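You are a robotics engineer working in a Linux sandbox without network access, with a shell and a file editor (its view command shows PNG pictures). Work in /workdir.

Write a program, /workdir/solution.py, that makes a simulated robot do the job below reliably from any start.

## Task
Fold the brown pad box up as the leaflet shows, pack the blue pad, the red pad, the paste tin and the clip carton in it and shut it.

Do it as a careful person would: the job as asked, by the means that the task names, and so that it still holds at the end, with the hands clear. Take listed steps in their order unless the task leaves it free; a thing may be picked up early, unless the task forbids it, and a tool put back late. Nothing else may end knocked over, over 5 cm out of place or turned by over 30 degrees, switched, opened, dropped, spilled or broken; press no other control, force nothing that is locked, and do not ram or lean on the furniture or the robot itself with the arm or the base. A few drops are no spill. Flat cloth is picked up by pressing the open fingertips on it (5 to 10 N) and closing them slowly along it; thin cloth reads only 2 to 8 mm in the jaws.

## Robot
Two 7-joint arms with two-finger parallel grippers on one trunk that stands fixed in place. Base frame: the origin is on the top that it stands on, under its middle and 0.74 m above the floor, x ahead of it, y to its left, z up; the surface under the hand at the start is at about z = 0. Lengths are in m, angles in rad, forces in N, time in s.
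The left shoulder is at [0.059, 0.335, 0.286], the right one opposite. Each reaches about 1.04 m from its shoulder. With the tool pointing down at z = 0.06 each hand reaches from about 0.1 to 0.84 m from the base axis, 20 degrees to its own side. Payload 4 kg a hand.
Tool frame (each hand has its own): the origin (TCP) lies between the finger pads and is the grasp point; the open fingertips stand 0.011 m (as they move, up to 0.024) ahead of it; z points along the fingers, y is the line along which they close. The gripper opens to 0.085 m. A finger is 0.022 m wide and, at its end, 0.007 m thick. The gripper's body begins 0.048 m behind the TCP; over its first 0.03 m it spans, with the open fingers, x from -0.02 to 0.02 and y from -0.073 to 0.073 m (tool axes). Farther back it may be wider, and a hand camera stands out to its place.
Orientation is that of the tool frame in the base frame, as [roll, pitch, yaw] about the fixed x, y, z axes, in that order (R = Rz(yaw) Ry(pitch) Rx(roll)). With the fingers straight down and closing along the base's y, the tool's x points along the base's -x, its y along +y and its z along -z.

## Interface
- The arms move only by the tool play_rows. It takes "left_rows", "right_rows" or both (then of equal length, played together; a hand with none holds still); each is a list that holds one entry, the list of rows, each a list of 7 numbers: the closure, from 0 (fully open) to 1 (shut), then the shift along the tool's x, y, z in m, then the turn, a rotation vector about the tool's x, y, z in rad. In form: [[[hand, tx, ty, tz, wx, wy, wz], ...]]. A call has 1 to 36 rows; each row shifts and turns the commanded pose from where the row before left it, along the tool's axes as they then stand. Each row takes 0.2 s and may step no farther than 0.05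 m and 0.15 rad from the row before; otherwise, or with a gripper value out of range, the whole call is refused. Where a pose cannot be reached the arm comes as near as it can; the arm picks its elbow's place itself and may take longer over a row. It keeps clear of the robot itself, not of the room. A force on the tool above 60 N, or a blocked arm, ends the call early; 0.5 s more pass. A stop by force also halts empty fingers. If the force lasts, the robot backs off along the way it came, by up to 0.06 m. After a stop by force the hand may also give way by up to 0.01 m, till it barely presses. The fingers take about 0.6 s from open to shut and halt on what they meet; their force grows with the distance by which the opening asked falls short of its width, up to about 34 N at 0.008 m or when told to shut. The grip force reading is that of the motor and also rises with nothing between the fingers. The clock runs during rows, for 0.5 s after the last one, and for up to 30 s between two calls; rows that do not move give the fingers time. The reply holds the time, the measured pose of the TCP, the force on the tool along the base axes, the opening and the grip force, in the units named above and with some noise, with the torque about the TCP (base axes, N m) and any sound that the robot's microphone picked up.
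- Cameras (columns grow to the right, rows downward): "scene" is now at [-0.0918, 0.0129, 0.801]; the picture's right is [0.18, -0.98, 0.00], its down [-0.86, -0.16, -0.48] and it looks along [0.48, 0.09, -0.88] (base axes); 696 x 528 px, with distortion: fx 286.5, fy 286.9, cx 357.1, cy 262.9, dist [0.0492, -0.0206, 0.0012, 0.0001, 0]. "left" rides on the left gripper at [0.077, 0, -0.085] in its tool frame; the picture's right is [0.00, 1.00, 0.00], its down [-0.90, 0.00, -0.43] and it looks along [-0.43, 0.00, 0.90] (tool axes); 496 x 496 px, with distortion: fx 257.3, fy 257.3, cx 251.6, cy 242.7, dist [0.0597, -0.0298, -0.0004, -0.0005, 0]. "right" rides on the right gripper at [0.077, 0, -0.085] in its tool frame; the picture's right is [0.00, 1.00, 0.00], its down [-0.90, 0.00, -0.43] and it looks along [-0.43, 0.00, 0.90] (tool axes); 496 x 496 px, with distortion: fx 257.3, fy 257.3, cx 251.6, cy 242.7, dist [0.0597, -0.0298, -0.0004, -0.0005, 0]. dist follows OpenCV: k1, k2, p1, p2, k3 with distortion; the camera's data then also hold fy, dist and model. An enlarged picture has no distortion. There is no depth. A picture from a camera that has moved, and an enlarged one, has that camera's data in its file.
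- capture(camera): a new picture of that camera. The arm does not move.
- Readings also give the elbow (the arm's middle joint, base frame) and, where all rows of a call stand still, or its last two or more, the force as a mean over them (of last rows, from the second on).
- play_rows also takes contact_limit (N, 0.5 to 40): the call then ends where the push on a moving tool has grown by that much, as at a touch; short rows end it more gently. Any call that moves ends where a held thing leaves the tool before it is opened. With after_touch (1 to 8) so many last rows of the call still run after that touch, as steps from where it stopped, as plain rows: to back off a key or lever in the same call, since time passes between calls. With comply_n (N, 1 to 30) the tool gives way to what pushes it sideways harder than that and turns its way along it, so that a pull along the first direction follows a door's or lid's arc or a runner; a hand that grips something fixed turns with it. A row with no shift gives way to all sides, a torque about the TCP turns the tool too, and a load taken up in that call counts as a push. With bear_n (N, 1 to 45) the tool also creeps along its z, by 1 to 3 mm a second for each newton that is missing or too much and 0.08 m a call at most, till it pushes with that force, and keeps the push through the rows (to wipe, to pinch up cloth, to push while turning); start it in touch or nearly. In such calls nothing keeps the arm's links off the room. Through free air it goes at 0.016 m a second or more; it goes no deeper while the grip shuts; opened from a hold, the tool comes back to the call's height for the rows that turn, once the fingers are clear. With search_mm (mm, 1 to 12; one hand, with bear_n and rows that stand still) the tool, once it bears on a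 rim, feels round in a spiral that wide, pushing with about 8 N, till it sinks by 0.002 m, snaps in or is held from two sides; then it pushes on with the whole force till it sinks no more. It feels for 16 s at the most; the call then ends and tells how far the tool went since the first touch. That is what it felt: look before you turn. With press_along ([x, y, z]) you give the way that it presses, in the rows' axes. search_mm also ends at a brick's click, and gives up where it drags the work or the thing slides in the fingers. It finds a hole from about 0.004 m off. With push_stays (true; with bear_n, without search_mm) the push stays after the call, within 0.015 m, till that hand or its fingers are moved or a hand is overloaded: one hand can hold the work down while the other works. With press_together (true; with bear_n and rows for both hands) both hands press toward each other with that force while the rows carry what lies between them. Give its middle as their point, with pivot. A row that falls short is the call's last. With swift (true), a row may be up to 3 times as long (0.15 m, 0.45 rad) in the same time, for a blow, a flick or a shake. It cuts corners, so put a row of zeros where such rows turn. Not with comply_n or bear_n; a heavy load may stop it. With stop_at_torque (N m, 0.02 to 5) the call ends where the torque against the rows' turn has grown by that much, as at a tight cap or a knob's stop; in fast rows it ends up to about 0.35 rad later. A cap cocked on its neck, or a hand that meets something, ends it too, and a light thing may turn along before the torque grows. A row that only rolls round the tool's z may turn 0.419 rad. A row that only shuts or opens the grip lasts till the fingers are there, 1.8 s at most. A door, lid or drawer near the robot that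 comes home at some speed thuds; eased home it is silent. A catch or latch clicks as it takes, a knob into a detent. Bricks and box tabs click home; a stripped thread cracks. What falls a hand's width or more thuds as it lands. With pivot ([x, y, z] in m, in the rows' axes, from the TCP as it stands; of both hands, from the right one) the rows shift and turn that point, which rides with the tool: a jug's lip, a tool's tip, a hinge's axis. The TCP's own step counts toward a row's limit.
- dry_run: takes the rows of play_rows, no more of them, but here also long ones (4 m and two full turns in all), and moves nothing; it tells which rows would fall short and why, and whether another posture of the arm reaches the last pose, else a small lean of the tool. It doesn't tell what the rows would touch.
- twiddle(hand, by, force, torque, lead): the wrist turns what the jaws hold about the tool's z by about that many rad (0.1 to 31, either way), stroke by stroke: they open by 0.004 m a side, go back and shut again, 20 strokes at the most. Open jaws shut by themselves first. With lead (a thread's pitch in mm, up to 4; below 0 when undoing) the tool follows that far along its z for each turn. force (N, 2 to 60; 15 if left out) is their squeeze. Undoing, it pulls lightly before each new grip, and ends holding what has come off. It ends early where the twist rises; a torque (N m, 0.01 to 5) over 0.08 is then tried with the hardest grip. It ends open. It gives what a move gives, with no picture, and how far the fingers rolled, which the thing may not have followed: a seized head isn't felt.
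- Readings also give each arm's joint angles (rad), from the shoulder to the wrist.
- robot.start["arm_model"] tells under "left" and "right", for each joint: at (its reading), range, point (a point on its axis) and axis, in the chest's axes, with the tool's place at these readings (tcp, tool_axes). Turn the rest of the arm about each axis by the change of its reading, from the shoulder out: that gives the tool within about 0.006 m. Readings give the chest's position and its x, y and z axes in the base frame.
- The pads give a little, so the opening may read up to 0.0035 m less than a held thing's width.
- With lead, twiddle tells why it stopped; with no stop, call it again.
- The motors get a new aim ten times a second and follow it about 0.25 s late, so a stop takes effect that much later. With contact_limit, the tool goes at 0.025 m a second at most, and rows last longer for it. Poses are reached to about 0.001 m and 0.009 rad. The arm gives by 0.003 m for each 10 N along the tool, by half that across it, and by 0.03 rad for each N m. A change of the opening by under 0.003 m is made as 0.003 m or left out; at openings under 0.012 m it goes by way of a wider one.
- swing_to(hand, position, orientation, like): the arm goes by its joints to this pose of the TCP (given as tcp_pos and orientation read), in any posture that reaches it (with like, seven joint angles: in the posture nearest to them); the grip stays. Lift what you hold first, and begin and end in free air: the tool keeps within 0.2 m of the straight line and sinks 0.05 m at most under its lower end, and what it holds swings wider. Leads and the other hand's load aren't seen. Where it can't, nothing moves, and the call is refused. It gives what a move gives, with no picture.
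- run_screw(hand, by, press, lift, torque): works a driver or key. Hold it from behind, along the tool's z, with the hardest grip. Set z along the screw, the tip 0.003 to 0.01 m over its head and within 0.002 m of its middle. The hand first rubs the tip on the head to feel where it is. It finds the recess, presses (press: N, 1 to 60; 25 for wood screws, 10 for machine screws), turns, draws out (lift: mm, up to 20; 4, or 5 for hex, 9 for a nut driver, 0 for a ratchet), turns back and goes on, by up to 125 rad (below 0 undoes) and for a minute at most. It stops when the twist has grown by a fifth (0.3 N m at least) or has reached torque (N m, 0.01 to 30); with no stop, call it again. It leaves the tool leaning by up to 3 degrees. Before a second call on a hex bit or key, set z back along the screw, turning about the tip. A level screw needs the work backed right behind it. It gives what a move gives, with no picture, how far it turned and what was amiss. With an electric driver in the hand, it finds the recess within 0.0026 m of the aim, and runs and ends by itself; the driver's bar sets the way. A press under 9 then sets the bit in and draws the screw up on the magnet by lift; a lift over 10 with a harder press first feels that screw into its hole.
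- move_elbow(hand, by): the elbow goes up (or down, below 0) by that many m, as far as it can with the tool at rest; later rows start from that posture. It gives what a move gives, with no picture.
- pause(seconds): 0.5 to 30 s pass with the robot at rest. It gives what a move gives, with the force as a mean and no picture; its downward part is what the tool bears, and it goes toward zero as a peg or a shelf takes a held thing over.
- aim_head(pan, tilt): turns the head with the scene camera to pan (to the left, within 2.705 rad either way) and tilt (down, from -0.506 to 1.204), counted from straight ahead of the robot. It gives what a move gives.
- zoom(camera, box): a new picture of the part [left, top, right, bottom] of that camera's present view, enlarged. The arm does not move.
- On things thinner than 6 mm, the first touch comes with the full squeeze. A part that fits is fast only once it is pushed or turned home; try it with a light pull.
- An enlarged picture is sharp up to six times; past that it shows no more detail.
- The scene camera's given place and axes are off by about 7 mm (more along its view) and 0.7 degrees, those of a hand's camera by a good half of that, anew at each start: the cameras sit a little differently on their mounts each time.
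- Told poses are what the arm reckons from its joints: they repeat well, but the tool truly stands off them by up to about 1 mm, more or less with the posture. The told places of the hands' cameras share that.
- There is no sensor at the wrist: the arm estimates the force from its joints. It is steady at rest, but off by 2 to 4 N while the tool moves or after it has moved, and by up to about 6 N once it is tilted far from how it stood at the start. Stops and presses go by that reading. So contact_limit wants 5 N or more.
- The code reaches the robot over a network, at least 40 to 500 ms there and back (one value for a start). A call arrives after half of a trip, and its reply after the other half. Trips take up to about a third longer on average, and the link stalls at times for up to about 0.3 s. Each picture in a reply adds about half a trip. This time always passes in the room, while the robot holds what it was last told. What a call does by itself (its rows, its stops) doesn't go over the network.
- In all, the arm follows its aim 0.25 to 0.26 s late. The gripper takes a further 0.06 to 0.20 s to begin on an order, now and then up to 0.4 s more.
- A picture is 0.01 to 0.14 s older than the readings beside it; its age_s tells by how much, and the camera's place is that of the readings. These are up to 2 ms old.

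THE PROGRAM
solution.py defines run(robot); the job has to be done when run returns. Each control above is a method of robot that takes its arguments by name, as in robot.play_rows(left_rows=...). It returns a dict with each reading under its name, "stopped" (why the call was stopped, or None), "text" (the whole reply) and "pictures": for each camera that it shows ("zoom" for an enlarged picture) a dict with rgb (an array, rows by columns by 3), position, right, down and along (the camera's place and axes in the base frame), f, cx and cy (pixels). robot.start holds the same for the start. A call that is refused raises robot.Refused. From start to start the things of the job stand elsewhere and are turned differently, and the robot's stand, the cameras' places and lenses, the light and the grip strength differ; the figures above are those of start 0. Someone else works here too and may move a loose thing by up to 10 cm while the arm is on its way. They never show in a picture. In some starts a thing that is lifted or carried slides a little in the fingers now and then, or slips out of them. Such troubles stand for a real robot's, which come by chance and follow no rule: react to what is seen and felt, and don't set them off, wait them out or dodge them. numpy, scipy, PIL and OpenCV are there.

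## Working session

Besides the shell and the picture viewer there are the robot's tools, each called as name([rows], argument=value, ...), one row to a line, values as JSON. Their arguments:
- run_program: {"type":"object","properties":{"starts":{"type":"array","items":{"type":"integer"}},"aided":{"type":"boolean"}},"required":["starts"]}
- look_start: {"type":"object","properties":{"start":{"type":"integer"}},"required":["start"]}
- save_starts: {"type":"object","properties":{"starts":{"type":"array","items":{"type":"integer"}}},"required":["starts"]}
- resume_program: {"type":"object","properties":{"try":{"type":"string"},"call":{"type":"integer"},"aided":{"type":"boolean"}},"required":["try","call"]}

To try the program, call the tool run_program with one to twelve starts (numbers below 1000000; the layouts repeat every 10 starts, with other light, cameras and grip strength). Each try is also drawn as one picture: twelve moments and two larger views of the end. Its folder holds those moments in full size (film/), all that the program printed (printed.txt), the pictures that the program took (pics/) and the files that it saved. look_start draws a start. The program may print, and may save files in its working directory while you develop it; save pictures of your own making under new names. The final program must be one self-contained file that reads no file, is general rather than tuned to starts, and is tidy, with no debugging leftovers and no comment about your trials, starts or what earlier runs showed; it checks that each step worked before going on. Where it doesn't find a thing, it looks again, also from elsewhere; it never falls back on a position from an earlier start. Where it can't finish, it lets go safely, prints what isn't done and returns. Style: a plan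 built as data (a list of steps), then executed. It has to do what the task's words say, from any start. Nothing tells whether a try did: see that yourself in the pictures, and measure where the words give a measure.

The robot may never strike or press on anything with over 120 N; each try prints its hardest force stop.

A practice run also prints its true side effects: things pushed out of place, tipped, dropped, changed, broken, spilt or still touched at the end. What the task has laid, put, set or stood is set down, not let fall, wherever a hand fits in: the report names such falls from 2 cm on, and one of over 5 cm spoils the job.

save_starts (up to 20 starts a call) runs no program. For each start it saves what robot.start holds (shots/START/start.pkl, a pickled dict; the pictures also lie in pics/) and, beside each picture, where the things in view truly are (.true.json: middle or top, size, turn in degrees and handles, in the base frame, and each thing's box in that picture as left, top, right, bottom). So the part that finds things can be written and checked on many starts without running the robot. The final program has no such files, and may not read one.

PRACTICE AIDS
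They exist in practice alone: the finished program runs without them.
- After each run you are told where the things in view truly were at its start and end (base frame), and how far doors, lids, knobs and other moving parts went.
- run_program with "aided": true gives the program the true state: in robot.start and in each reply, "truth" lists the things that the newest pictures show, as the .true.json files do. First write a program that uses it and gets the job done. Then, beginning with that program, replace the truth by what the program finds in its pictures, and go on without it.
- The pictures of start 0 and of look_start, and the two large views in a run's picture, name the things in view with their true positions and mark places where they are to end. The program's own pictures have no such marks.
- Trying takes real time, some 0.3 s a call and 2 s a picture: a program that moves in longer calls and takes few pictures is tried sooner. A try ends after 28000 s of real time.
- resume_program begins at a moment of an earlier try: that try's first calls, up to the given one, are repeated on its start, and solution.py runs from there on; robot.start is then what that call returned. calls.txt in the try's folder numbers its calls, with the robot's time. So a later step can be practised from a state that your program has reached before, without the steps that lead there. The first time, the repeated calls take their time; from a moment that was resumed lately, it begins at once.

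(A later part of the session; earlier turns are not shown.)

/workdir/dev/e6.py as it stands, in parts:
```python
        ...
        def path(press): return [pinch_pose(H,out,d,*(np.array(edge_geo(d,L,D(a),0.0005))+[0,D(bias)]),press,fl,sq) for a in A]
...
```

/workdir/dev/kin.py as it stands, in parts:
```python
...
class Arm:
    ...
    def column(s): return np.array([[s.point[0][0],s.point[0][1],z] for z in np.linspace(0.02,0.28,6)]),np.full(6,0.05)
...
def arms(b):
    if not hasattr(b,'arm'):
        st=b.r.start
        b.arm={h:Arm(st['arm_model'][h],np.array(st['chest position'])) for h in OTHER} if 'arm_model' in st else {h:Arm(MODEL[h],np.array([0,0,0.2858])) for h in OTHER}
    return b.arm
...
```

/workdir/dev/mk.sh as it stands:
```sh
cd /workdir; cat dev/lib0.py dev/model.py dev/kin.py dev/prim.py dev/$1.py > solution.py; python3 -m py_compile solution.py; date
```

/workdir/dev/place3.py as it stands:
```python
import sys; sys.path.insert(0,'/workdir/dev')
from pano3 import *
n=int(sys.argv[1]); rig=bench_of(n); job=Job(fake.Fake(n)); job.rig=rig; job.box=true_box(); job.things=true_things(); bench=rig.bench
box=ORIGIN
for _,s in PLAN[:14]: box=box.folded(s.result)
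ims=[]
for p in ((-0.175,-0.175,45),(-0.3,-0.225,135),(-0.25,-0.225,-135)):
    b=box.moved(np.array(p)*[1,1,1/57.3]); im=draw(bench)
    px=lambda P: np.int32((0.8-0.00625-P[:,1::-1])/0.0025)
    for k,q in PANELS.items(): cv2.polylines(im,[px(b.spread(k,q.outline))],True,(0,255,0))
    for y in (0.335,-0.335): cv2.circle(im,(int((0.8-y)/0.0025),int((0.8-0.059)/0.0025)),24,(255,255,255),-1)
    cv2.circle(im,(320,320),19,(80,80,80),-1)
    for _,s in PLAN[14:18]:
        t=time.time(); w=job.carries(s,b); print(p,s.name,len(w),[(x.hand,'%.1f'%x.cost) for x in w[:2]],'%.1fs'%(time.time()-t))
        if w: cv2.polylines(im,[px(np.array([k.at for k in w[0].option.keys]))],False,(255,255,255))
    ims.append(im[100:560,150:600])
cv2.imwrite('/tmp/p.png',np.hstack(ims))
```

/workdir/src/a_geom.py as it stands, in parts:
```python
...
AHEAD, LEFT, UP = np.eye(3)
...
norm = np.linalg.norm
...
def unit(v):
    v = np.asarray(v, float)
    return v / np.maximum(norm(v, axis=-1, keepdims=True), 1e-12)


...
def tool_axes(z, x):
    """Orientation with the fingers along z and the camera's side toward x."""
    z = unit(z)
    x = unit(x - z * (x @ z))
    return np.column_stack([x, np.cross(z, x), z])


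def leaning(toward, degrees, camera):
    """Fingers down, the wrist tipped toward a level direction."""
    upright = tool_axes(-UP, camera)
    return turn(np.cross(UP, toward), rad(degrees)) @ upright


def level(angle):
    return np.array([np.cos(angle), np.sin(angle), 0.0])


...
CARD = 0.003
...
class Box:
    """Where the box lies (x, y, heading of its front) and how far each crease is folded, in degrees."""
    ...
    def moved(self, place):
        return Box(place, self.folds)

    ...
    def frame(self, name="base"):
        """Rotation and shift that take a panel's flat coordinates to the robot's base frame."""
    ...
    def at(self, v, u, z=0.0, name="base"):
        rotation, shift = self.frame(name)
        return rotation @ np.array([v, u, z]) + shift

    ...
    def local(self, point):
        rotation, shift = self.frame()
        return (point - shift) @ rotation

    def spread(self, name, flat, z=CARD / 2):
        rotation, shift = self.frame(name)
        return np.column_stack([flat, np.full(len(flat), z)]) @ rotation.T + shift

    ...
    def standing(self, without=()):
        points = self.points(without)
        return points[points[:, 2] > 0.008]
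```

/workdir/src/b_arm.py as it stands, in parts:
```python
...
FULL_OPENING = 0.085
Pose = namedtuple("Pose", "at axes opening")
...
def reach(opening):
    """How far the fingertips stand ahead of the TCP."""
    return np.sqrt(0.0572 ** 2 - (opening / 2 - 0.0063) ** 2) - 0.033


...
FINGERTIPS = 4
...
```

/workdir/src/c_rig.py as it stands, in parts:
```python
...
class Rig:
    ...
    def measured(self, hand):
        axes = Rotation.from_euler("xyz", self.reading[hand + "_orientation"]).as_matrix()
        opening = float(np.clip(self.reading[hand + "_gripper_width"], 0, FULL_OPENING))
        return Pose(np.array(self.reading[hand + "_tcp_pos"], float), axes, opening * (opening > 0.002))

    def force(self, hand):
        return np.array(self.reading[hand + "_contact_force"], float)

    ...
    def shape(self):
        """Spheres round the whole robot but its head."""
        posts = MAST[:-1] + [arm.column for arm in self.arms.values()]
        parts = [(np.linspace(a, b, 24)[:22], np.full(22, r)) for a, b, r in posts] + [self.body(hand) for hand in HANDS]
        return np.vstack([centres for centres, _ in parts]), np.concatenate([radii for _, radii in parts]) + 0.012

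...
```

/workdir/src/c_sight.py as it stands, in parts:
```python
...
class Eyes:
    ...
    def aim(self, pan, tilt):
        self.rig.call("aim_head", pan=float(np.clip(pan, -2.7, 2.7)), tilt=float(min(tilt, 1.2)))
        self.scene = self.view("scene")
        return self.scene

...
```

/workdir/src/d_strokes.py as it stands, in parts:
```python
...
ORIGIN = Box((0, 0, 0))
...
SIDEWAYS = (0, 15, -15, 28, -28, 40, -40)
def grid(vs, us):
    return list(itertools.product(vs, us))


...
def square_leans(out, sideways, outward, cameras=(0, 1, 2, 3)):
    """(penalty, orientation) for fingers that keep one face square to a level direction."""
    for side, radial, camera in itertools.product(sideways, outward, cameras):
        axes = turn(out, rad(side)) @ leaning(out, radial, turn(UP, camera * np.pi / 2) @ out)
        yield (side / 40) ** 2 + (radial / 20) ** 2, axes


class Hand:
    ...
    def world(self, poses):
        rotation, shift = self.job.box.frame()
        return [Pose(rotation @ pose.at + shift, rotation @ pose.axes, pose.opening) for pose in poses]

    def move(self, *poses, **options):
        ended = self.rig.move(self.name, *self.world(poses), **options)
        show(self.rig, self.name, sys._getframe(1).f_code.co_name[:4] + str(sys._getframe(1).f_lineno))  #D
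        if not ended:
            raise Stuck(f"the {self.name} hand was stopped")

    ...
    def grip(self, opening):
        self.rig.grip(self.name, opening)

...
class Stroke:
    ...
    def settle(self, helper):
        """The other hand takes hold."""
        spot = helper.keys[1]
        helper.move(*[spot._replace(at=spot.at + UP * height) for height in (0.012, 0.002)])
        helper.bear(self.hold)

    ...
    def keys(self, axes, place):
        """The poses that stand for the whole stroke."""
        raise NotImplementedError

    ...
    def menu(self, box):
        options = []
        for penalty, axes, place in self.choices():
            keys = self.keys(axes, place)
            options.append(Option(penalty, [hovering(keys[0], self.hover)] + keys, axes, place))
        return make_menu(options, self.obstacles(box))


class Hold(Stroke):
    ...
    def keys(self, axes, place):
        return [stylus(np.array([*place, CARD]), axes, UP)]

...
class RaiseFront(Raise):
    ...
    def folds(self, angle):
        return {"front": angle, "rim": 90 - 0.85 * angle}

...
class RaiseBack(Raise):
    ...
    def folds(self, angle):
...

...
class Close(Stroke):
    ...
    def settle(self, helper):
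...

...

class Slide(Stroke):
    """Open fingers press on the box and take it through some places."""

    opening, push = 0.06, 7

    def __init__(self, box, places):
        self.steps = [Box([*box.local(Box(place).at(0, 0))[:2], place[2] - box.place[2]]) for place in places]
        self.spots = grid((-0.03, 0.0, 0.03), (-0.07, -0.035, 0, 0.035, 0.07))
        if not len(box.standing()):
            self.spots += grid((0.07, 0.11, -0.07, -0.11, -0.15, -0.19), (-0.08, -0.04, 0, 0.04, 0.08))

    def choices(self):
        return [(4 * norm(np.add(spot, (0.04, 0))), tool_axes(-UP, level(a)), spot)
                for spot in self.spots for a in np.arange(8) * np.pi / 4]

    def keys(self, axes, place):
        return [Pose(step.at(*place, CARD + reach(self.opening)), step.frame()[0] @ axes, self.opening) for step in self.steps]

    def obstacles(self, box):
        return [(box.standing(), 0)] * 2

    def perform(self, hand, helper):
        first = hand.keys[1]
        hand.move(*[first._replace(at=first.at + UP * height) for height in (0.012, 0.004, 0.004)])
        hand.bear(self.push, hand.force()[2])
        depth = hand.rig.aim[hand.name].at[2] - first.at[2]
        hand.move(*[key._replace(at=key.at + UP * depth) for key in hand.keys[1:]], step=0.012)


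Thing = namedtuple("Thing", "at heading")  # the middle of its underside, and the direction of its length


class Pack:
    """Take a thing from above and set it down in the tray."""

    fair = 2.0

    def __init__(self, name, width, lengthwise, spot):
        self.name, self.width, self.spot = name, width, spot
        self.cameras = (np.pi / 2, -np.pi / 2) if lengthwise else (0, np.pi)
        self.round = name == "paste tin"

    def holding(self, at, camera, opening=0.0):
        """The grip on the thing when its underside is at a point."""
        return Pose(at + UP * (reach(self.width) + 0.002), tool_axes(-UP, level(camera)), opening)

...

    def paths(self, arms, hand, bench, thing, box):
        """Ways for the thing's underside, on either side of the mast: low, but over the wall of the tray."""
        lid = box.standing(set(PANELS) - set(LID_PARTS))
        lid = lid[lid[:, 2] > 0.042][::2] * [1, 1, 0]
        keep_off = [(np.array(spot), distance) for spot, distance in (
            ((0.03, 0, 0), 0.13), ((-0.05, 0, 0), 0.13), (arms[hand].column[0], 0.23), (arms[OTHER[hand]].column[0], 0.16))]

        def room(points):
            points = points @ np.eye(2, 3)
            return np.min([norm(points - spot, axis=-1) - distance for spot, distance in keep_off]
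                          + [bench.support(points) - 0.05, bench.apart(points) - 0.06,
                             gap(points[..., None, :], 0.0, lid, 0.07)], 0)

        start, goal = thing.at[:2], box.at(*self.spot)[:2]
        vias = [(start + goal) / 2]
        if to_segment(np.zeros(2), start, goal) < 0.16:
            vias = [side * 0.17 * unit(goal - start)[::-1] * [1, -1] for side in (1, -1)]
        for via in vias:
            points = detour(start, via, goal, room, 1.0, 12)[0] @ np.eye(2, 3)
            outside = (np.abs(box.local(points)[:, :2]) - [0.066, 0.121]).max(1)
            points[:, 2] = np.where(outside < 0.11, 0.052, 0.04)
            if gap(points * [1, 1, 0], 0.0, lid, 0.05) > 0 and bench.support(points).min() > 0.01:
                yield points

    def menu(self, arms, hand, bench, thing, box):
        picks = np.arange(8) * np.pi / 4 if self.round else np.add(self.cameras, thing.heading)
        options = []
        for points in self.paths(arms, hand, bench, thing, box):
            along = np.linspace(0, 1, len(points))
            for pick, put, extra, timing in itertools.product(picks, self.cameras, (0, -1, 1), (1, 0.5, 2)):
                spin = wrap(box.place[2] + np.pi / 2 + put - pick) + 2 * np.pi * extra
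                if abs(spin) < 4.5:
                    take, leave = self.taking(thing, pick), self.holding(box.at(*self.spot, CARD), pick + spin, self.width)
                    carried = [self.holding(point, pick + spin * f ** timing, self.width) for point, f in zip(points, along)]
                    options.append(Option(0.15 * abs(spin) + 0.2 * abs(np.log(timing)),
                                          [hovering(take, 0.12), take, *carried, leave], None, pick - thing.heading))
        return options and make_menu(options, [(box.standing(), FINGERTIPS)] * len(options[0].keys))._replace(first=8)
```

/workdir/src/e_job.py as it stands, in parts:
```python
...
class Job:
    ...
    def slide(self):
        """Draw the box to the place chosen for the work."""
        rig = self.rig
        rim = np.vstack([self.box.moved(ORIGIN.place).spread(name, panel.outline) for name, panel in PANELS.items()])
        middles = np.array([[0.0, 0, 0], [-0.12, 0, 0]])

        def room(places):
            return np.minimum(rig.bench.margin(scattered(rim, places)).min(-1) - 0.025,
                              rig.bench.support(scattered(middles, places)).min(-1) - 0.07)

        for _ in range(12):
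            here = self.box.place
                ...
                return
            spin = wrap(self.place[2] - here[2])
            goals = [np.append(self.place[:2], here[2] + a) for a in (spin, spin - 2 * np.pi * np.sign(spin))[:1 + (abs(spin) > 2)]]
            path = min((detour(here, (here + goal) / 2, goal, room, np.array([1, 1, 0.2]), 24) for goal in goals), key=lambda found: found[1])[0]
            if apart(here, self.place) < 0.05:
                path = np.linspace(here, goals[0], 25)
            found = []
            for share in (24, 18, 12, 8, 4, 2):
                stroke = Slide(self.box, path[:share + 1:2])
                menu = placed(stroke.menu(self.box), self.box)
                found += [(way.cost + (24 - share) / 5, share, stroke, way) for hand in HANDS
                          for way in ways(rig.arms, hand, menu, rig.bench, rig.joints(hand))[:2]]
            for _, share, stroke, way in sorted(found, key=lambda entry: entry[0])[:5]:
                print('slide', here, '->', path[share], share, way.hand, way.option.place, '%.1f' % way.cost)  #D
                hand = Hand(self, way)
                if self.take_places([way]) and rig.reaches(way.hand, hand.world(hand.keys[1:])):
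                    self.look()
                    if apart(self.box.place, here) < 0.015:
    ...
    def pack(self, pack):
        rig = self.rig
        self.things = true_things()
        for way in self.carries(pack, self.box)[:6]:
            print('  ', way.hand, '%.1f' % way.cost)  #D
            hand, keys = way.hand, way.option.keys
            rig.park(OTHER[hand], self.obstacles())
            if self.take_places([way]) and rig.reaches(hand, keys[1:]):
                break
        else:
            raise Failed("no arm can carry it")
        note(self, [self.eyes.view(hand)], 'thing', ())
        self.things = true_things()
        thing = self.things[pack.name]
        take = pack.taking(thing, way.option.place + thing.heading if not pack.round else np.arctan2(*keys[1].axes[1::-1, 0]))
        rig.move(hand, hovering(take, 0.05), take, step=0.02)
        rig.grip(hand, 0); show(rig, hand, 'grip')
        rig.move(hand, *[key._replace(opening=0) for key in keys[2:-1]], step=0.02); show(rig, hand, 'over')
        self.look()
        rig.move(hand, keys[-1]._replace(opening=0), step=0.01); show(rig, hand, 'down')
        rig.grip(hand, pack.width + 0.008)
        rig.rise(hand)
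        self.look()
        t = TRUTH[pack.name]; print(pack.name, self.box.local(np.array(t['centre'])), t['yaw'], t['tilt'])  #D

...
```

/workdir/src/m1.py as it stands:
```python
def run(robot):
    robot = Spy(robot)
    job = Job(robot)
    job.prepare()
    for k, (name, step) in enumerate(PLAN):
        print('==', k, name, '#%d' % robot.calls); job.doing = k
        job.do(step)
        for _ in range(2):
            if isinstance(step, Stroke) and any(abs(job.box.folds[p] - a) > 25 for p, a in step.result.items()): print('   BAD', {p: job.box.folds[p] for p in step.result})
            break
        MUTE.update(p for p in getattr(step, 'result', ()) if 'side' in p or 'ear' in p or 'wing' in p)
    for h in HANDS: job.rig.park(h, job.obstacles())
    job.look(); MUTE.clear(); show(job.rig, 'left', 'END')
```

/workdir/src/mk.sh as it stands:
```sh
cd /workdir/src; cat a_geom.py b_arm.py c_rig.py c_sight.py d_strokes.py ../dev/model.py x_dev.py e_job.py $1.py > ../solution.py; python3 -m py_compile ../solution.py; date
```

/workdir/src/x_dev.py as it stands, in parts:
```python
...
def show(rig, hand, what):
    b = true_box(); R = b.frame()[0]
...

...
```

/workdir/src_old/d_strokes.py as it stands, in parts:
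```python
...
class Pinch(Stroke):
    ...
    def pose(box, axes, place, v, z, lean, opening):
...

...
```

run_program(starts=[14,13], aided=true)

```text
start 14: the program crashed; ended at 93 s after 36 calls; force stops 0; side effects: pad box is still touched; picture: runs/044_start14/film.png
truly, at the start (base frame, m): brown pad box middle [0.264, -0.018, 0.002], turned 92.0 degrees; blue pad middle [0.43, 0.238, 0.021], turned 89.0 degrees; brown pad box inside top [0.262, -0.018, 0.003], turned 92.0 degrees; red pad middle [0.353, 0.242, 0.021], turned 84.0 degrees; paste tin middle [0.274, 0.246, 0.023], turned 95.0 degrees; clip carton middle [0.199, 0.249, 0.023], turned 91.0 degrees; brown pad box wall top middle [0.374, -0.015, 0.002], turned to -0.0 degrees (shut 90.0, open 0.0); brown pad box inner wall middle [0.399, -0.014, 0.002], turned to -0.0 degrees (shut 90.0, open 0.0); brown pad box front wall middle [0.35, -0.015, 0.002], turned to -0.0 degrees (shut 90.0, open 0.0); brown pad box right front ear middle [0.347, 0.125, 0.002], turned to -0.0 degrees (shut 90.0, open 0.0); brown pad box right side middle [0.259, 0.122, 0.002], turned to 0.0 degrees (shut 90.0, open 0.0); brown pad box left front ear middle [0.356, -0.156, 0.002], turned to -0.0 degrees (shut 90.0, open 0.0); brown pad box back wall middle [0.178, -0.021, 0.002], turned to -0.0 degrees (shut 90.0, open 0.0); pad kit board middle [0.314, 0.244, 0.006], turned 87.0 degrees; brown pad box right back ear middle [0.174, 0.119, 0.002], turned to 0.0 degrees (shut 90.0, open 0.0); brown pad box left side middle [0.268, -0.159, 0.002], turned to 0.0 degrees (shut 90.0, open 0.0)
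truly, at the end (base frame, m): brown pad box middle [0.267, -0.02, 0.002], turned 92.0 degrees; blue pad middle [0.43, 0.238, 0.021], turned 89.0 degrees; brown pad box inside top [0.266, -0.02, 0.003], turned 92.0 degrees; red pad middle [0.353, 0.242, 0.021], turned 84.0 degrees; paste tin middle [0.274, 0.246, 0.023], turned 95.0 degrees; clip carton middle [0.199, 0.249, 0.023], turned 91.0 degrees; brown pad box back wall middle [0.182, -0.023, 0.002], turned to 0.0 degrees (shut 90.0, open 0.0); brown pad box front wall middle [0.353, -0.017, 0.002], turned to 0.1 degrees (shut 90.0, open 0.0); brown pad box wall top middle [0.378, -0.016, 0.002], turned to 0.0 degrees (shut 90.0, open 0.0); brown pad box lid middle [0.101, -0.027, 0.002], turned to -0.0 degrees (shut 90.0, open 0.0); brown pad box left side middle [0.273, -0.161, 0.002], turned to 0.2 degrees (shut 90.0, open 0.0); brown pad box right side middle [0.262, 0.12, 0.002], turned to 0.1 degrees (shut 90.0, open 0.0); brown pad box left back ear middle [0.188, -0.164, 0.002], turned to 0.1 degrees (shut 90.0, open 0.0); brown pad box right back ear middle [0.177, 0.117, 0.002], turned to 0.1 degrees (shut 90.0, open 0.0); brown pad box inner wall middle [0.402, -0.015, 0.002], turned to 0.0 degrees (shut 90.0, open 0.0); brown pad box left front ear middle [0.36, -0.157, 0.002], turned to -0.0 degrees (shut 90.0, open 0.0)
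truly, parts that move: brown pad box wall top turns from 90 (shut) to 0 (open) degrees: -0 at the start, -0 to -0 on the way, 0 at the end; brown pad box inner wall turns from 90 (shut) to 0 (open) degrees: -0 at the start, -0 to -0 on the way, 0 at the end; brown pad box front wall turns from 90 (shut) to 0 (open) degrees: -0 at the start, -0 to 0.1 on the way, 0.1 at the end; brown pad box right front ear turns from 90 (shut) to 0 (open) degrees: -0 at the start, -0 to -0 on the way, -0 at the end; brown pad box right side turns from 90 (shut) to 0 (open) degrees: 0 at the start, 0 to 0.1 on the way, 0.1 at the end; brown pad box left front ear turns from 90 (shut) to 0 (open) degrees: -0 at the start, -0 to -0 on the way, -0 at the end; brown pad box back wall turns from 90 (shut) to 0 (open) degrees: -0 at the start, -0 to -0 on the way, 0 at the end; brown pad box right back ear turns from 90 (shut) to 0 (open) degrees: 0 at the start, 0 to 0.1 on the way, 0.1 at the end
place [ 0.375 -0.075 45.003] cost 1.3 guess 1.2 [0.1 0.  0.1 1.3 0.2 0.1 0.  1.2 0.3 0.3 0.1 0.1 1.1 2.6 0.3 0.4 0.2 0.5 1.3] 93 1775 19s
slide [ 0.264 -0.018  0.034] -> [ 0.375 -0.075  0.785] 24 right (-0.03, 0) 0.2
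  perf1453  | lag [0 0 0] F [0 0 2] w60 | 0.264 -0.018 2 t0 #32 88s
   STOP stopped in row 3 (right hand): the held thing left the tool; the commanded pose is now the measured one
  perf1456  | lag [0 0 0] F [ 0 -1  6] w60 | 0.267 -0.020 2 t0 #36 93s
Traceback (most recent call last):
  File "solution.py", line 1848, in run
    job.prepare()
    ~~~~~~~~~~~^^
  File "solution.py", line 1839, in prepare
    self.slide()
    ~~~~~~~~~~^^
  File "solution.py", line 1761, in slide
    stroke.perform(hand, None)
    ~~~~~~~~~~~~~~^^^^^^^^^^^^
  File "solution.py", line 1456, in perform
    hand.move(*[key._replace(at=key.at + UP * depth) for key in hand.keys[1:]], step=0.012)
    ~~~~~~~~~^^^^^^^^^^^^^^^^^^^^^^^^^^^^^^^^^^^^^^^^^^^^^^^^^^^^^^^^^^^^^^^^^^^^^^^^^^^^^^
  File "solution.py", line 975, in move
    raise Stuck(f"the {self.name} hand was stopped")
<run_path>.Stuck: the right hand was stopped

start 13: the program crashed; ended at 77 s after 36 calls; force stops 0; side effects: pad box is still touched; pad box left side is still touched; picture: runs/044_start13/film.png
truly, at the start (base frame, m): brown pad box middle [0.077, -0.127, 0.002], turned 51.0 degrees; blue pad middle [0.344, -0.049, 0.021], turned 51.0 degrees; brown pad box inside top [0.075, -0.126, 0.003], turned 51.0 degrees; red pad middle [0.286, 0.001, 0.021], turned 46.0 degrees; paste tin middle [0.226, 0.053, 0.023], turned 57.0 degrees; clip carton middle [0.169, 0.102, 0.023], turned 53.0 degrees; pad kit board middle [0.256, 0.027, 0.006], turned 49.0 degrees; brown pad box inner wall middle [0.182, -0.212, 0.002], turned to -0.0 degrees (shut 90.0, open 0.0); brown pad box right front ear middle [0.233, -0.073, 0.002], turned to -0.0 degrees (shut 90.0, open 0.0); brown pad box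 wall top middle [0.163, -0.197, 0.002], turned to -0.0 degrees (shut 90.0, open 0.0); brown pad box front wall middle [0.144, -0.181, 0.002], turned to -0.0 degrees (shut 90.0, open 0.0)
truly, at the end (base frame, m): brown pad box middle [0.009, -0.169, 0.002], turned 54.0 degrees; blue pad middle [0.344, -0.049, 0.021], turned 51.0 degrees; brown pad box inside top [0.008, -0.168, 0.003], turned 54.0 degrees; red pad middle [0.286, 0.001, 0.021], turned 46.0 degrees; paste tin middle [0.226, 0.053, 0.023], turned 57.0 degrees; clip carton middle [0.169, 0.102, 0.023], turned 53.0 degrees; brown pad box left side middle [-0.073, -0.283, 0.002], turned to 0.2 degrees (shut 90.0, open 0.0); brown pad box left back ear middle [-0.142, -0.233, 0.002], turned to 0.2 degrees (shut 90.0, open 0.0); brown pad box back wall middle [-0.061, -0.119, 0.002], turned to 0.0 degrees (shut 90.0, open 0.0); brown pad box left front ear middle [-0.001, -0.334, 0.002], turned to -0.0 degrees (shut 90.0, open 0.0); brown pad box left lid wing middle [-0.204, -0.177, 0.002], turned to 0.1 degrees (shut 90.0, open 0.0); brown pad box front wall middle [0.079, -0.219, 0.002], turned to 0.1 degrees (shut 90.0, open 0.0); brown pad box lid middle [-0.126, -0.072, 0.002], turned to -0.0 degrees (shut 90.0, open 0.0); brown pad box wall top middle [0.099, -0.233, 0.002], turned to 0.0 degrees (shut 90.0, open 0.0); brown pad box inner wall middle [0.119, -0.247, 0.002], turned to 0.0 degrees (shut 90.0, open 0.0); brown pad box lid flap middle [-0.188, -0.028, 0.002], turned to -0.0 degrees (shut 90.0, open 0.0)
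truly, parts that move: brown pad box inner wall turns from 90 (shut) to 0 (open) degrees: -0 at the start, -0 to -0 on the way, 0 at the end; brown pad box right front ear turns from 90 (shut) to 0 (open) degrees: -0 at the start, -0 to -0 on the way, -0 at the end; brown pad box wall top turns from 90 (shut) to 0 (open) degrees: -0 at the start, -0 to -0 on the way, 0 at the end; brown pad box front wall turns from 90 (shut) to 0 (open) degrees: -0 at the start, -0 to 0.1 on the way, 0.1 at the end; brown pad box back wall turns from 90 (shut) to 0 (open) degrees: -0 at the start, -0 to -0 on the way, 0 at the end; brown pad box left side turns from 90 (shut) to 0 (open) degrees: 0 at the start, 0 to 0.2 on the way, 0.2 at the end; brown pad box left back ear turns from 90 (shut) to 0 (open) degrees: 0 at the start, 0 to 0.2 on the way, 0.2 at the end; brown pad box lid turns from 90 (shut) to 0 (open) degrees: -0 at the start, -0 to -0 on the way, -0 at the end
place [-0.175 -0.175 45.003] cost 7.3 guess 4.0 [0.6 1.4 0.6 0.7 0.3 1.  1.4 1.9 0.6 0.9 0.2 0.4 2.9 4.1 0.7 0.8 0.7 1.7 1.2] 100 1765 12s
slide [ 0.077 -0.127 -0.681] -> [-0.175 -0.175  0.785] 24 left (-0.03, -0.035) 0.5
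  perf1453  | lag [0 0 0] F [ 1 -1  1] w60 | 0.077 -0.127 -39 t0 #31 70s
   STOP stopped in row 13 (left hand): the held thing left the tool; the commanded pose is now the measured one
  perf1456  | lag [0 0 0] F [1 2 2] w60 | 0.009 -0.169 -36 t0 #36 77s
Traceback (most recent call last):
  File "solution.py", line 1848, in run
    job.prepare()
    ~~~~~~~~~~~^^
  File "solution.py", line 1839, in prepare
    self.slide()
    ~~~~~~~~~~^^
  File "solution.py", line 1761, in slide
    stroke.perform(hand, None)
    ~~~~~~~~~~~~~~^^^^^^^^^^^^
  File "solution.py", line 1456, in perform
    hand.move(*[key._replace(at=key.at + UP * depth) for key in hand.keys[1:]], step=0.012)
    ~~~~~~~~~^^^^^^^^^^^^^^^^^^^^^^^^^^^^^^^^^^^^^^^^^^^^^^^^^^^^^^^^^^^^^^^^^^^^^^^^^^^^^^
  File "solution.py", line 975, in move
    raise Stuck(f"the {self.name} hand was stopped")
<run_path>.Stuck: the left hand was stopped
```

```bash
cd /workdir; python3 - <<'E'
s=open('src/d_strokes.py').read()
def rep(a,b,n=1):
    global s
    assert s.count(a)>=1,a
    s=s.replace(a,b,n)
rep("opening, push = 0.06, 7","opening, push = FULL_OPENING, 8")
a=s.index("        first = hand.keys[1]\n"); b=s.index("Thing = namedtuple")
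s=s[:a]+'''        """Tells how many of the places were reached."""
        rig, poses = hand.rig, hand.world(hand.keys[1:])
        hand.move(*[hand.keys[1]._replace(at=hand.keys[1].at + UP * height) for height in (0.012, 0.003)])
        rig.move(hand.name, *[rig.aim[hand.name]] * 6, bear_n=self.push)
        show(rig, hand.name, 'press')  #D
        for first in range(0, len(poses), 4):
            rig.aim[hand.name] = rig.measured(hand.name)._replace(opening=self.opening)
            height = rig.aim[hand.name].at[2]
            rig.move(hand.name, *[pose._replace(at=np.append(pose.at[:2], height)) for pose in poses[first:first + 4]],
                     step=0.012, bear_n=self.push)
            show(rig, hand.name, 'drag')  #D
        rig.aim[hand.name] = rig.measured(hand.name)._replace(opening=self.opening)


'''.replace('        """Tells how many of the places were reached."""\n','')+s[b:]
a=s.index("    def holding(self"); b=s.index("    def paths(self")
s=s[:a]+'''    def holding(self, arm, at, camera, opening, most=3):
        """The grip on the thing when its underside is at a point; near the shoulder the wrist has to lean away."""
        away = (at - arm.shoulder) * [1, 1, 0]
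        axes = leaning(unit(away), np.clip((0.27 - norm(away)) * 170, 0, most), level(camera))
        return Pose(at - axes[:, 2] * (reach(self.width) + 0.002), axes, opening)

    def taking(self, arm, thing, camera):
        return self.holding(arm, thing.at, camera, min(self.width + 0.022, FULL_OPENING))

'''+s[b:]
rep("(arms[hand].column[0], 0.23)","(arms[hand].column[0], 0.21)")
rep("((0.03, 0, 0), 0.13), ((-0.05, 0, 0), 0.13)","((0.02, 0, 0), 0.135), ((-0.05, 0, 0), 0.135)")
rep('''        options = []
        for points in self.paths''','''        arm, options = arms[hand], []
        for points in self.paths''')
rep('''                    take, leave = self.taking(thing, pick), self.holding(box.at(*self.spot, CARD), pick + spin, self.width)
                    carried = [self.holding(point, pick + spin * f ** timing, self.width) for point, f in zip(points, along)]
''','''                    take = self.taking(arm, thing, pick)
                    carried = [self.holding(arm, point, pick + spin * f ** timing, self.width, 3 + 40 * f * (1 - f))
                               for point, f in zip(points, along)]
                    leave = self.holding(arm, box.at(*self.spot, CARD), pick + spin, self.width)
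''')
open('src/d_strokes.py','w').write(s)
s=open('src/e_job.py').read()
rep("pack.taking(thing,","pack.taking(rig.arms[hand], thing,")
open('src/e_job.py','w').write(s)
E
python3 dev/place3.py 17; sh src/mk.sh m1
```

```text
(-0.175, -0.175, 45) blue pad 28 [('left', '0.7'), ('left', '0.8')] 0.2s
(-0.175, -0.175, 45) red pad 39 [('left', '0.9'), ('left', '0.9')] 0.3s
(-0.175, -0.175, 45) paste tin 185 [('left', '0.8'), ('left', '0.8')] 0.9s
(-0.175, -0.175, 45) clip carton 39 [('left', '1.3'), ('left', '1.4')] 0.3s
(-0.3, -0.225, 135) blue pad 40 [('left', '0.6'), ('left', '0.8')] 0.4s
(-0.3, -0.225, 135) red pad 19 [('right', '2.0'), ('right', '2.2')] 0.3s
(-0.3, -0.225, 135) paste tin 47 [('right', '1.7'), ('right', '1.7')] 0.8s
(-0.3, -0.225, 135) clip carton 15 [('right', '2.1'), ('right', '2.2')] 0.4s
(-0.25, -0.225, -135) blue pad 0 [] 0.1s
(-0.25, -0.225, -135) red pad 0 [] 0.1s
(-0.25, -0.225, -135) paste tin 0 [] 0.1s
(-0.25, -0.225, -135) clip carton 0 [] 0.1s
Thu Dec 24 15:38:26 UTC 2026
```

run_program(starts=[14,13], aided=true)

```text
start 14: the program crashed; ended at 326 s after 217 calls; force stops 0; side effects: none; picture: runs/045_start14/film.png
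truly, at the start (base frame, m): brown pad box middle [0.264, -0.018, 0.002], turned 92.0 degrees; blue pad middle [0.43, 0.238, 0.021], turned 89.0 degrees; brown pad box inside top [0.262, -0.018, 0.003], turned 92.0 degrees; red pad middle [0.353, 0.242, 0.021], turned 84.0 degrees; paste tin middle [0.274, 0.246, 0.023], turned 95.0 degrees; clip carton middle [0.199, 0.249, 0.023], turned 91.0 degrees; brown pad box wall top middle [0.374, -0.015, 0.002], turned to -0.0 degrees (shut 90.0, open 0.0); brown pad box inner wall middle [0.399, -0.014, 0.002], turned to -0.0 degrees (shut 90.0, open 0.0); brown pad box front wall middle [0.35, -0.015, 0.002], turned to -0.0 degrees (shut 90.0, open 0.0); brown pad box right front ear middle [0.347, 0.125, 0.002], turned to -0.0 degrees (shut 90.0, open 0.0); brown pad box right side middle [0.259, 0.122, 0.002], turned to 0.0 degrees (shut 90.0, open 0.0); brown pad box left front ear middle [0.356, -0.156, 0.002], turned to -0.0 degrees (shut 90.0, open 0.0); brown pad box back wall middle [0.178, -0.021, 0.002], turned to -0.0 degrees (shut 90.0, open 0.0); pad kit board middle [0.314, 0.244, 0.006], turned 87.0 degrees; brown pad box right back ear middle [0.174, 0.119, 0.002], turned to 0.0 degrees (shut 90.0, open 0.0); brown pad box left side middle [0.268, -0.159, 0.002], turned to 0.0 degrees (shut 90.0, open 0.0)
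truly, at the end (base frame, m): brown pad box middle [0.365, -0.082, 0.002], turned 105.0 degrees; blue pad middle [0.43, 0.238, 0.021], turned 89.0 degrees; brown pad box inside top [0.363, -0.082, 0.003], turned 105.0 degrees; red pad middle [0.353, 0.242, 0.021], turned 84.0 degrees; paste tin middle [0.274, 0.246, 0.023], turned 95.0 degrees; clip carton middle [0.199, 0.249, 0.023], turned 91.0 degrees; brown pad box back wall middle [0.282, -0.104, 0.002], turned to 0.0 degrees (shut 90.0, open 0.0); brown pad box front wall middle [0.448, -0.06, 0.002], turned to 0.0 degrees (shut 90.0, open 0.0); brown pad box wall top middle [0.472, -0.053, 0.002], turned to -0.0 degrees (shut 90.0, open 0.0); brown pad box left side middle [0.401, -0.218, 0.002], turned to 0.2 degrees (shut 90.0, open 0.0); brown pad box left back ear middle [0.319, -0.24, 0.002], turned to 0.2 degrees (shut 90.0, open 0.0); brown pad box inner wall middle [0.495, -0.047, 0.002], turned to -0.0 degrees (shut 90.0, open 0.0); brown pad box lid middle [0.204, -0.125, 0.002], turned to -0.0 degrees (shut 90.0, open 0.0); brown pad box right side middle [0.328, 0.054, 0.002], turned to 0.5 degrees (shut 90.0, open 0.0); brown pad box left front ear middle [0.486, -0.195, 0.002], turned to 0.0 degrees (shut 90.0, open 0.0); brown pad box right back ear middle [0.246, 0.031, 0.002], turned to 0.4 degrees (shut 90.0, open 0.0)
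truly, parts that move: brown pad box wall top turns from 90 (shut) to 0 (open) degrees: -0 at the start, -0 to -0 on the way, -0 at the end; brown pad box inner wall turns from 90 (shut) to 0 (open) degrees: -0 at the start, -0 to -0 on the way, -0 at the end; brown pad box front wall turns from 90 (shut) to 0 (open) degrees: -0 at the start, -0 to 0.1 on the way, 0 at the end; brown pad box right front ear turns from 90 (shut) to 0 (open) degrees: -0 at the start, -0 to -0 on the way, -0 at the end; brown pad box right side turns from 90 (shut) to 0 (open) degrees: 0 at the start, 0 to 0.5 on the way, 0.5 at the end; brown pad box left front ear turns from 90 (shut) to 0 (open) degrees: -0 at the start, -0 to -0 on the way, 0 at the end; brown pad box back wall turns from 90 (shut) to 0 (open) degrees: -0 at the start, -0 to 0.1 on the way, 0 at the end; brown pad box right back ear turns from 90 (shut) to 0 (open) degrees: 0 at the start, 0 to 0.4 on the way, 0.4 at the end
 #160 252s
  press    | lag [ 0  0 -3] F [-2 -1  7] w85 | 0.365 -0.081 15 t0 #161 254s
  drag     | lag [0 1 0] F [-2  1 11] w85 | 0.365 -0.081 15 t0 #162 256s
  drag     | lag [1 0 0] F [-2  0  9] w85 | 0.365 -0.081 15 t0 #163 258s
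  drag     | lag [0 0 0] F [-2  2  8] w85 | 0.365 -0.081 15 t0 #164 259s
  drag     | lag [0 1 0] F [-3  1  8] w85 | 0.365 -0.081 15 t0 #165 260s
slide [ 0.365 -0.081  0.259] -> [ 0.375 -0.075  0.785] 24 right (-0.03, 0) 0.1
  perf1453  | lag [0 0 0] F [ 0 -1  0] w85 | 0.365 -0.081 15 t0 #176 273s
  press    | lag [ 0  0 -4] F [-1 -1  8] w85 | 0.365 -0.081 15 t0 #177 275s
  drag     | lag [0 1 0] F [-2  1  8] w85 | 0.365 -0.081 15 t0 #178 277s
  drag     | lag [1 0 0] F [-1  1  6] w85 | 0.365 -0.081 15 t0 #179 278s
  drag     | lag [1 1 0] F [0 1 9] w85 | 0.365 -0.081 15 t0 #180 280s
  drag     | lag [1 0 0] F [1 2 7] w85 | 0.365 -0.081 15 t0 #181 281s
slide [ 0.365 -0.082  0.263] -> [ 0.375 -0.075  0.785] 24 right (-0.03, 0) 0.1
  perf1453  | lag [0 0 0] F [-2  0  1] w85 | 0.365 -0.082 15 t0 #192 294s
  press    | lag [ 0  0 -4] F [-2 -1  9] w85 | 0.365 -0.082 15 t0 #193 296s
  drag     | lag [0 0 0] F [-1 -1  7] w85 | 0.365 -0.082 15 t0 #194 298s
  drag     | lag [0 0 0] F [-1 -2  8] w85 | 0.365 -0.082 15 t0 #195 299s
  drag     | lag [1 1 0] F [0 0 7] w85 | 0.365 -0.082 15 t0 #196 301s
  drag     | lag [0 0 0] F [0 0 6] w85 | 0.365 -0.082 15 t0 #197 302s
slide [ 0.365 -0.082  0.263] -> [ 0.375 -0.075  0.785] 24 right (-0.03, 0) 0.1
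  perf1453  | lag [-1  0  0] F [ 1  0 -2] w85 | 0.365 -0.082 15 t0 #208 315s
  press    | lag [ 0  0 -3] F [-1 -2  9] w85 | 0.365 -0.082 15 t0 #209 317s
  drag     | lag [0 1 0] F [-1  0  8] w85 | 0.365 -0.082 15 t0 #210 318s
  drag     | lag [0 0 0] F [ 0  2 10] w85 | 0.365 -0.082 15 t0 #211 320s
  drag     | lag [1 0 0] F [3 1 9] w85 | 0.365 -0.082 15 t0 #212 322s
  drag     | lag [1 1 0] F [0 1 7] w85 | 0.365 -0.082 15 t0 #213 323s
Traceback (most recent call last):
  File "solution.py", line 1858, in run
    job.prepare()
    ~~~~~~~~~~~^^
  File "solution.py", line 1849, in prepare
    self.slide()
    ~~~~~~~~~~^^
  File "solution.py", line 1779, in slide
    raise Failed("the box could not be drawn to a free place")
<run_path>.Failed: the box could not be drawn to a free place

start 13: the program crashed; ended at 282 s after 218 calls; force stops 0; side effects: none; picture: runs/045_start13/film.png
truly, at the start (base frame, m): brown pad box middle [0.077, -0.127, 0.002], turned 51.0 degrees; blue pad middle [0.344, -0.049, 0.021], turned 51.0 degrees; brown pad box inside top [0.075, -0.126, 0.003], turned 51.0 degrees; red pad middle [0.286, 0.001, 0.021], turned 46.0 degrees; paste tin middle [0.226, 0.053, 0.023], turned 57.0 degrees; clip carton middle [0.169, 0.102, 0.023], turned 53.0 degrees; pad kit board middle [0.256, 0.027, 0.006], turned 49.0 degrees; brown pad box inner wall middle [0.182, -0.212, 0.002], turned to -0.0 degrees (shut 90.0, open 0.0); brown pad box right front ear middle [0.233, -0.073, 0.002], turned to -0.0 degrees (shut 90.0, open 0.0); brown pad box wall top middle [0.163, -0.197, 0.002], turned to -0.0 degrees (shut 90.0, open 0.0); brown pad box front wall middle [0.144, -0.181, 0.002], turned to -0.0 degrees (shut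 90.0, open 0.0)
truly, at the end (base frame, m): brown pad box middle [-0.169, -0.184, 0.002], turned 116.0 degrees; blue pad middle [0.344, -0.049, 0.021], turned 51.0 degrees; brown pad box inside top [-0.171, -0.185, 0.003], turned 116.0 degrees; red pad middle [0.286, 0.001, 0.021], turned 46.0 degrees; clip carton middle [0.169, 0.102, 0.023], turned 53.0 degrees; brown pad box back wall middle [-0.246, -0.222, 0.002], turned to 0.0 degrees (shut 90.0, open 0.0); brown pad box front wall middle [-0.092, -0.147, 0.002], turned to 0.1 degrees (shut 90.0, open 0.0); brown pad box lid middle [-0.319, -0.257, 0.002], turned to -0.0 degrees (shut 90.0, open 0.0); brown pad box wall top middle [-0.07, -0.136, 0.002], turned to 0.0 degrees (shut 90.0, open 0.0); brown pad box right side middle [-0.231, -0.058, 0.002], turned to 0.5 degrees (shut 90.0, open 0.0); brown pad box left side middle [-0.108, -0.311, 0.002], turned to 0.5 degrees (shut 90.0, open 0.0); brown pad box right back ear middle [-0.307, -0.095, 0.002], turned to 0.4 degrees (shut 90.0, open 0.0); brown pad box left back ear middle [-0.184, -0.348, 0.002], turned to 0.5 degrees (shut 90.0, open 0.0); brown pad box inner wall middle [-0.048, -0.125, 0.002], turned to 0.0 degrees (shut 90.0, open 0.0); brown pad box right front ear middle [-0.151, -0.019, 0.002], turned to 0.0 degrees (shut 90.0, open 0.0); brown pad box left front ear middle [-0.029, -0.272, 0.002], turned to 0.0 degrees (shut 90.0, open 0.0)
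truly, parts that move: brown pad box inner wall turns from 90 (shut) to 0 (open) degrees: -0 at the start, -0 to -0 on the way, 0 at the end; brown pad box right front ear turns from 90 (shut) to 0 (open) degrees: -0 at the start, -0 to -0 on the way, 0 at the end; brown pad box wall top turns from 90 (shut) to 0 (open) degrees: -0 at the start, -0 to -0 on the way, 0 at the end; brown pad box front wall turns from 90 (shut) to 0 (open) degrees: -0 at the start, -0 to 0.2 on the way, 0.1 at the end; brown pad box back wall turns from 90 (shut) to 0 (open) degrees: -0 at the start, -0 to 0.1 on the way, 0 at the end; brown pad box left side turns from 90 (shut) to 0 (open) degrees: 0 at the start, 0 to 0.6 on the way, 0.5 at the end; brown pad box left back ear turns from 90 (shut) to 0 (open) degrees: 0 at the start, 0 to 0.6 on the way, 0.5 at the end; brown pad box lid turns from 90 (shut) to 0 (open) degrees: -0 at the start, -0.1 to -0 on the way, -0 at the end
-4] F [3 0 8] w85 | -0.165 -0.188 21 t0 #162 222s
  drag     | lag [-2 -1  0] F [-1 -3  7] w85 | -0.165 -0.188 21 t0 #163 223s
  drag     | lag [1 0 0] F [-1 -4  8] w85 | -0.164 -0.187 21 t0 #164 224s
  drag     | lag [1 1 0] F [ 1 -1 10] w85 | -0.164 -0.187 21 t0 #165 226s
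  drag     | lag [1 1 0] F [ 3  2 11] w85 | -0.165 -0.187 21 t0 #166 227s
slide [-0.165 -0.187  0.373] -> [-0.175 -0.175  0.785] 24 left (-0.03, 0) 0.3
  perf1453  | lag [0 0 0] F [-1 -2  2] w85 | -0.165 -0.187 21 t0 #177 237s
  press    | lag [-1  0 -4] F [3 0 8] w85 | -0.165 -0.187 21 t0 #178 239s
  drag     | lag [-2 -2  0] F [-1 -4  6] w85 | -0.165 -0.187 21 t0 #179 241s
  drag     | lag [2 1 0] F [ 3 -3  9] w85 | -0.165 -0.187 21 t0 #180 242s
  drag     | lag [0 0 0] F [ 1 -1  8] w85 | -0.165 -0.187 21 t0 #181 244s
  drag     | lag [1 0 0] F [ 2 -1  9] w85 | -0.165 -0.187 21 t0 #182 244s
slide [-0.165 -0.187  0.375] -> [-0.175 -0.175  0.785] 24 left (-0.03, 0) 0.3
  perf1453  | lag [0 0 0] F [0 0 0] w85 | -0.165 -0.187 21 t0 #193 255s
  press    | lag [ 0  0 -4] F [1 0 8] w85 | -0.165 -0.187 22 t0 #194 257s
  drag     | lag [-2 -2  0] F [-3 -4  7] w85 | -0.165 -0.186 22 t0 #195 258s
  drag     | lag [2 1 0] F [ 3 -2 10] w85 | -0.165 -0.186 22 t0 #196 260s
  drag     | lag [0 0 0] F [2 0 8] w85 | -0.165 -0.186 22 t0 #197 261s
  drag     | lag [0 0 0] F [ 2 -1  9] w85 | -0.165 -0.186 22 t0 #198 262s
slide [-0.165 -0.186  0.388] -> [-0.175 -0.175  0.785] 24 left (-0.03, 0) 0.3
  perf1453  | lag [0 0 0] F [ 0 -2  2] w85 | -0.165 -0.186 22 t0 #209 273s
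  press    | lag [ 0  0 -3] F [3 0 9] w85 | -0.165 -0.186 22 t0 #210 275s
  drag     | lag [-3  0  0] F [-3 -3  6] w85 | -0.164 -0.184 23 t0 #211 276s
  drag     | lag [ 1 -1  0] F [-1 -1  7] w85 | -0.162 -0.184 24 t0 #212 278s
  drag     | lag [ 1 -1  0] F [ 5  0 10] w85 | -0.168 -0.184 25 t0 #213 279s
  drag     | lag [1 0 0] F [ 5 -1  8] w85 | -0.169 -0.184 26 t0 #214 280s
Traceback (most recent call last):
  File "solution.py", line 1858, in run
    job.prepare()
    ~~~~~~~~~~~^^
  File "solution.py", line 1849, in prepare
    self.slide()
    ~~~~~~~~~~^^
  File "solution.py", line 1779, in slide
    raise Failed("the box could not be drawn to a free place")
<run_path>.Failed: the box could not be drawn to a free place
```

```bash
cd /workdir; python3 - <<'E'
s=open('src/d_strokes.py').read()
def rep(a,b,n=1):
    global s
    assert s.count(a)>=1,a
    s=s.replace(a,b,n)
a=s.index("class Slide("); b=s.index("Thing = namedtuple")
s=s[:a]+'''class Slide(Stroke):
    """Open fingers press on the flat blank and take it through some places."""

    push = 12

    def __init__(self, box, places):
        self.steps = [Box([*box.local(Box(place).at(0, 0))[:2], place[2] - box.place[2]]) for place in places]

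    def choices(self):
        """On a side flap the fingers turn the blank well; on the wide panels they slip round."""
        slip = 0.5 + 5 * abs(self.steps[-1].place[2])
        return ([(0, tool_axes(-UP, camera * LEFT), (0, side * 0.14, CARD)) for side in (1, -1) for camera in (1, -1)]
                + [(slip, tool_axes(-UP, level(a)), (*spot, CARD)) for a in np.arange(8) * np.pi / 4
                   for spot in grid((0.09, 0, -0.09, -0.165), (-0.07, 0, 0.07))])

    def keys(self, axes, place, opening=FULL_OPENING):
        turned = [step.frame()[0] @ axes for step in self.steps]
        return [Pose(step.at(*place) - axes[:, 2] * reach(opening), axes, opening) for step, axes in zip(self.steps, turned)]

    def obstacles(self, box):
        return [(box.standing(), FINGERTIPS)] * 2

    def perform(self, hand, helper):
        rig, poses = hand.rig, hand.world(hand.keys[1:])
        hand.move(*[hand.keys[1]._replace(at=hand.keys[1].at + UP * height) for height in (0.012, 0.003)])
        rig.move(hand.name, *[rig.aim[hand.name]] * 6, bear_n=self.push)
        for first in range(0, len(poses), 4):
            height = rig.settle(hand.name).at[2]
            rig.move(hand.name, *[pose._replace(at=np.append(pose.at[:2], height)) for pose in poses[first:first + 4]],
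                     step=0.012, bear_n=self.push)
            show(rig, hand.name, 'drag')  #D
        rig.settle(hand.name)


class Tow(Slide):
    """The fingers pinch a side that stands, and take the box through some places."""

    def __init__(self, box, places):
        super().__init__(box, places)
        self.sides = [side for side, name in ((1, "left side"), (-1, "right side")) if box.folds[name] > 60]

    def choices(self):
        return [(penalty, axes, (0, side * 0.119, 0.03)) for side in self.sides
                for penalty, axes in square_leans(LEFT, SIDEWAYS[:5], (0,), (1, 3))]

    def keys(self, axes, place, opening=0.03):
        return super().keys(axes, place, opening)

    def perform(self, hand, helper):
        hand.move(hand.keys[1])
        hand.grip(0)
        hand.move(*[key._replace(opening=0) for key in hand.keys[1:]], step=0.015)
        hand.grip(0.03)


'''+s[b:]
open('src/d_strokes.py','w').write(s)
s=open('src/c_rig.py').read()
rep('''    def force(self, hand):''','''    def settle(self, hand):
        """Go on from where the hand has come to stand."""
        self.aim[hand] = self.measured(hand)._replace(opening=self.aim[hand].opening)
        return self.aim[hand]

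    def force(self, hand):''')
open('src/c_rig.py','w').write(s)
s=open('src/e_job.py').read()
rep("stroke = Slide(self.box, path[:share + 1:2])","stroke = (Tow if len(self.box.standing()) else Slide)(self.box, path[:share + 1:2])")
rep("stroke.menu(self.box), self.box","stroke.menu(shape), self.box")
rep('''        rim = np.vstack([self.box.moved(ORIGIN.place).spread(name''','''        shape = self.box.moved(ORIGIN.place)
        rim = np.vstack([shape.spread(name''')
open('src/e_job.py','w').write(s)
s=open('src/m1.py').read()
open('src/m1.py','w').write('''def run(robot):
    try: run_(robot)
    except Exception as e:
        import traceback; traceback.print_exc(limit=-2, file=sys.stdout)
    print('.\\n' * 40)
'''+s.replace('def run(','def run_('))
E
sh src/mk.sh m1
```

```text
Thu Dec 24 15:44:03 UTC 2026
```

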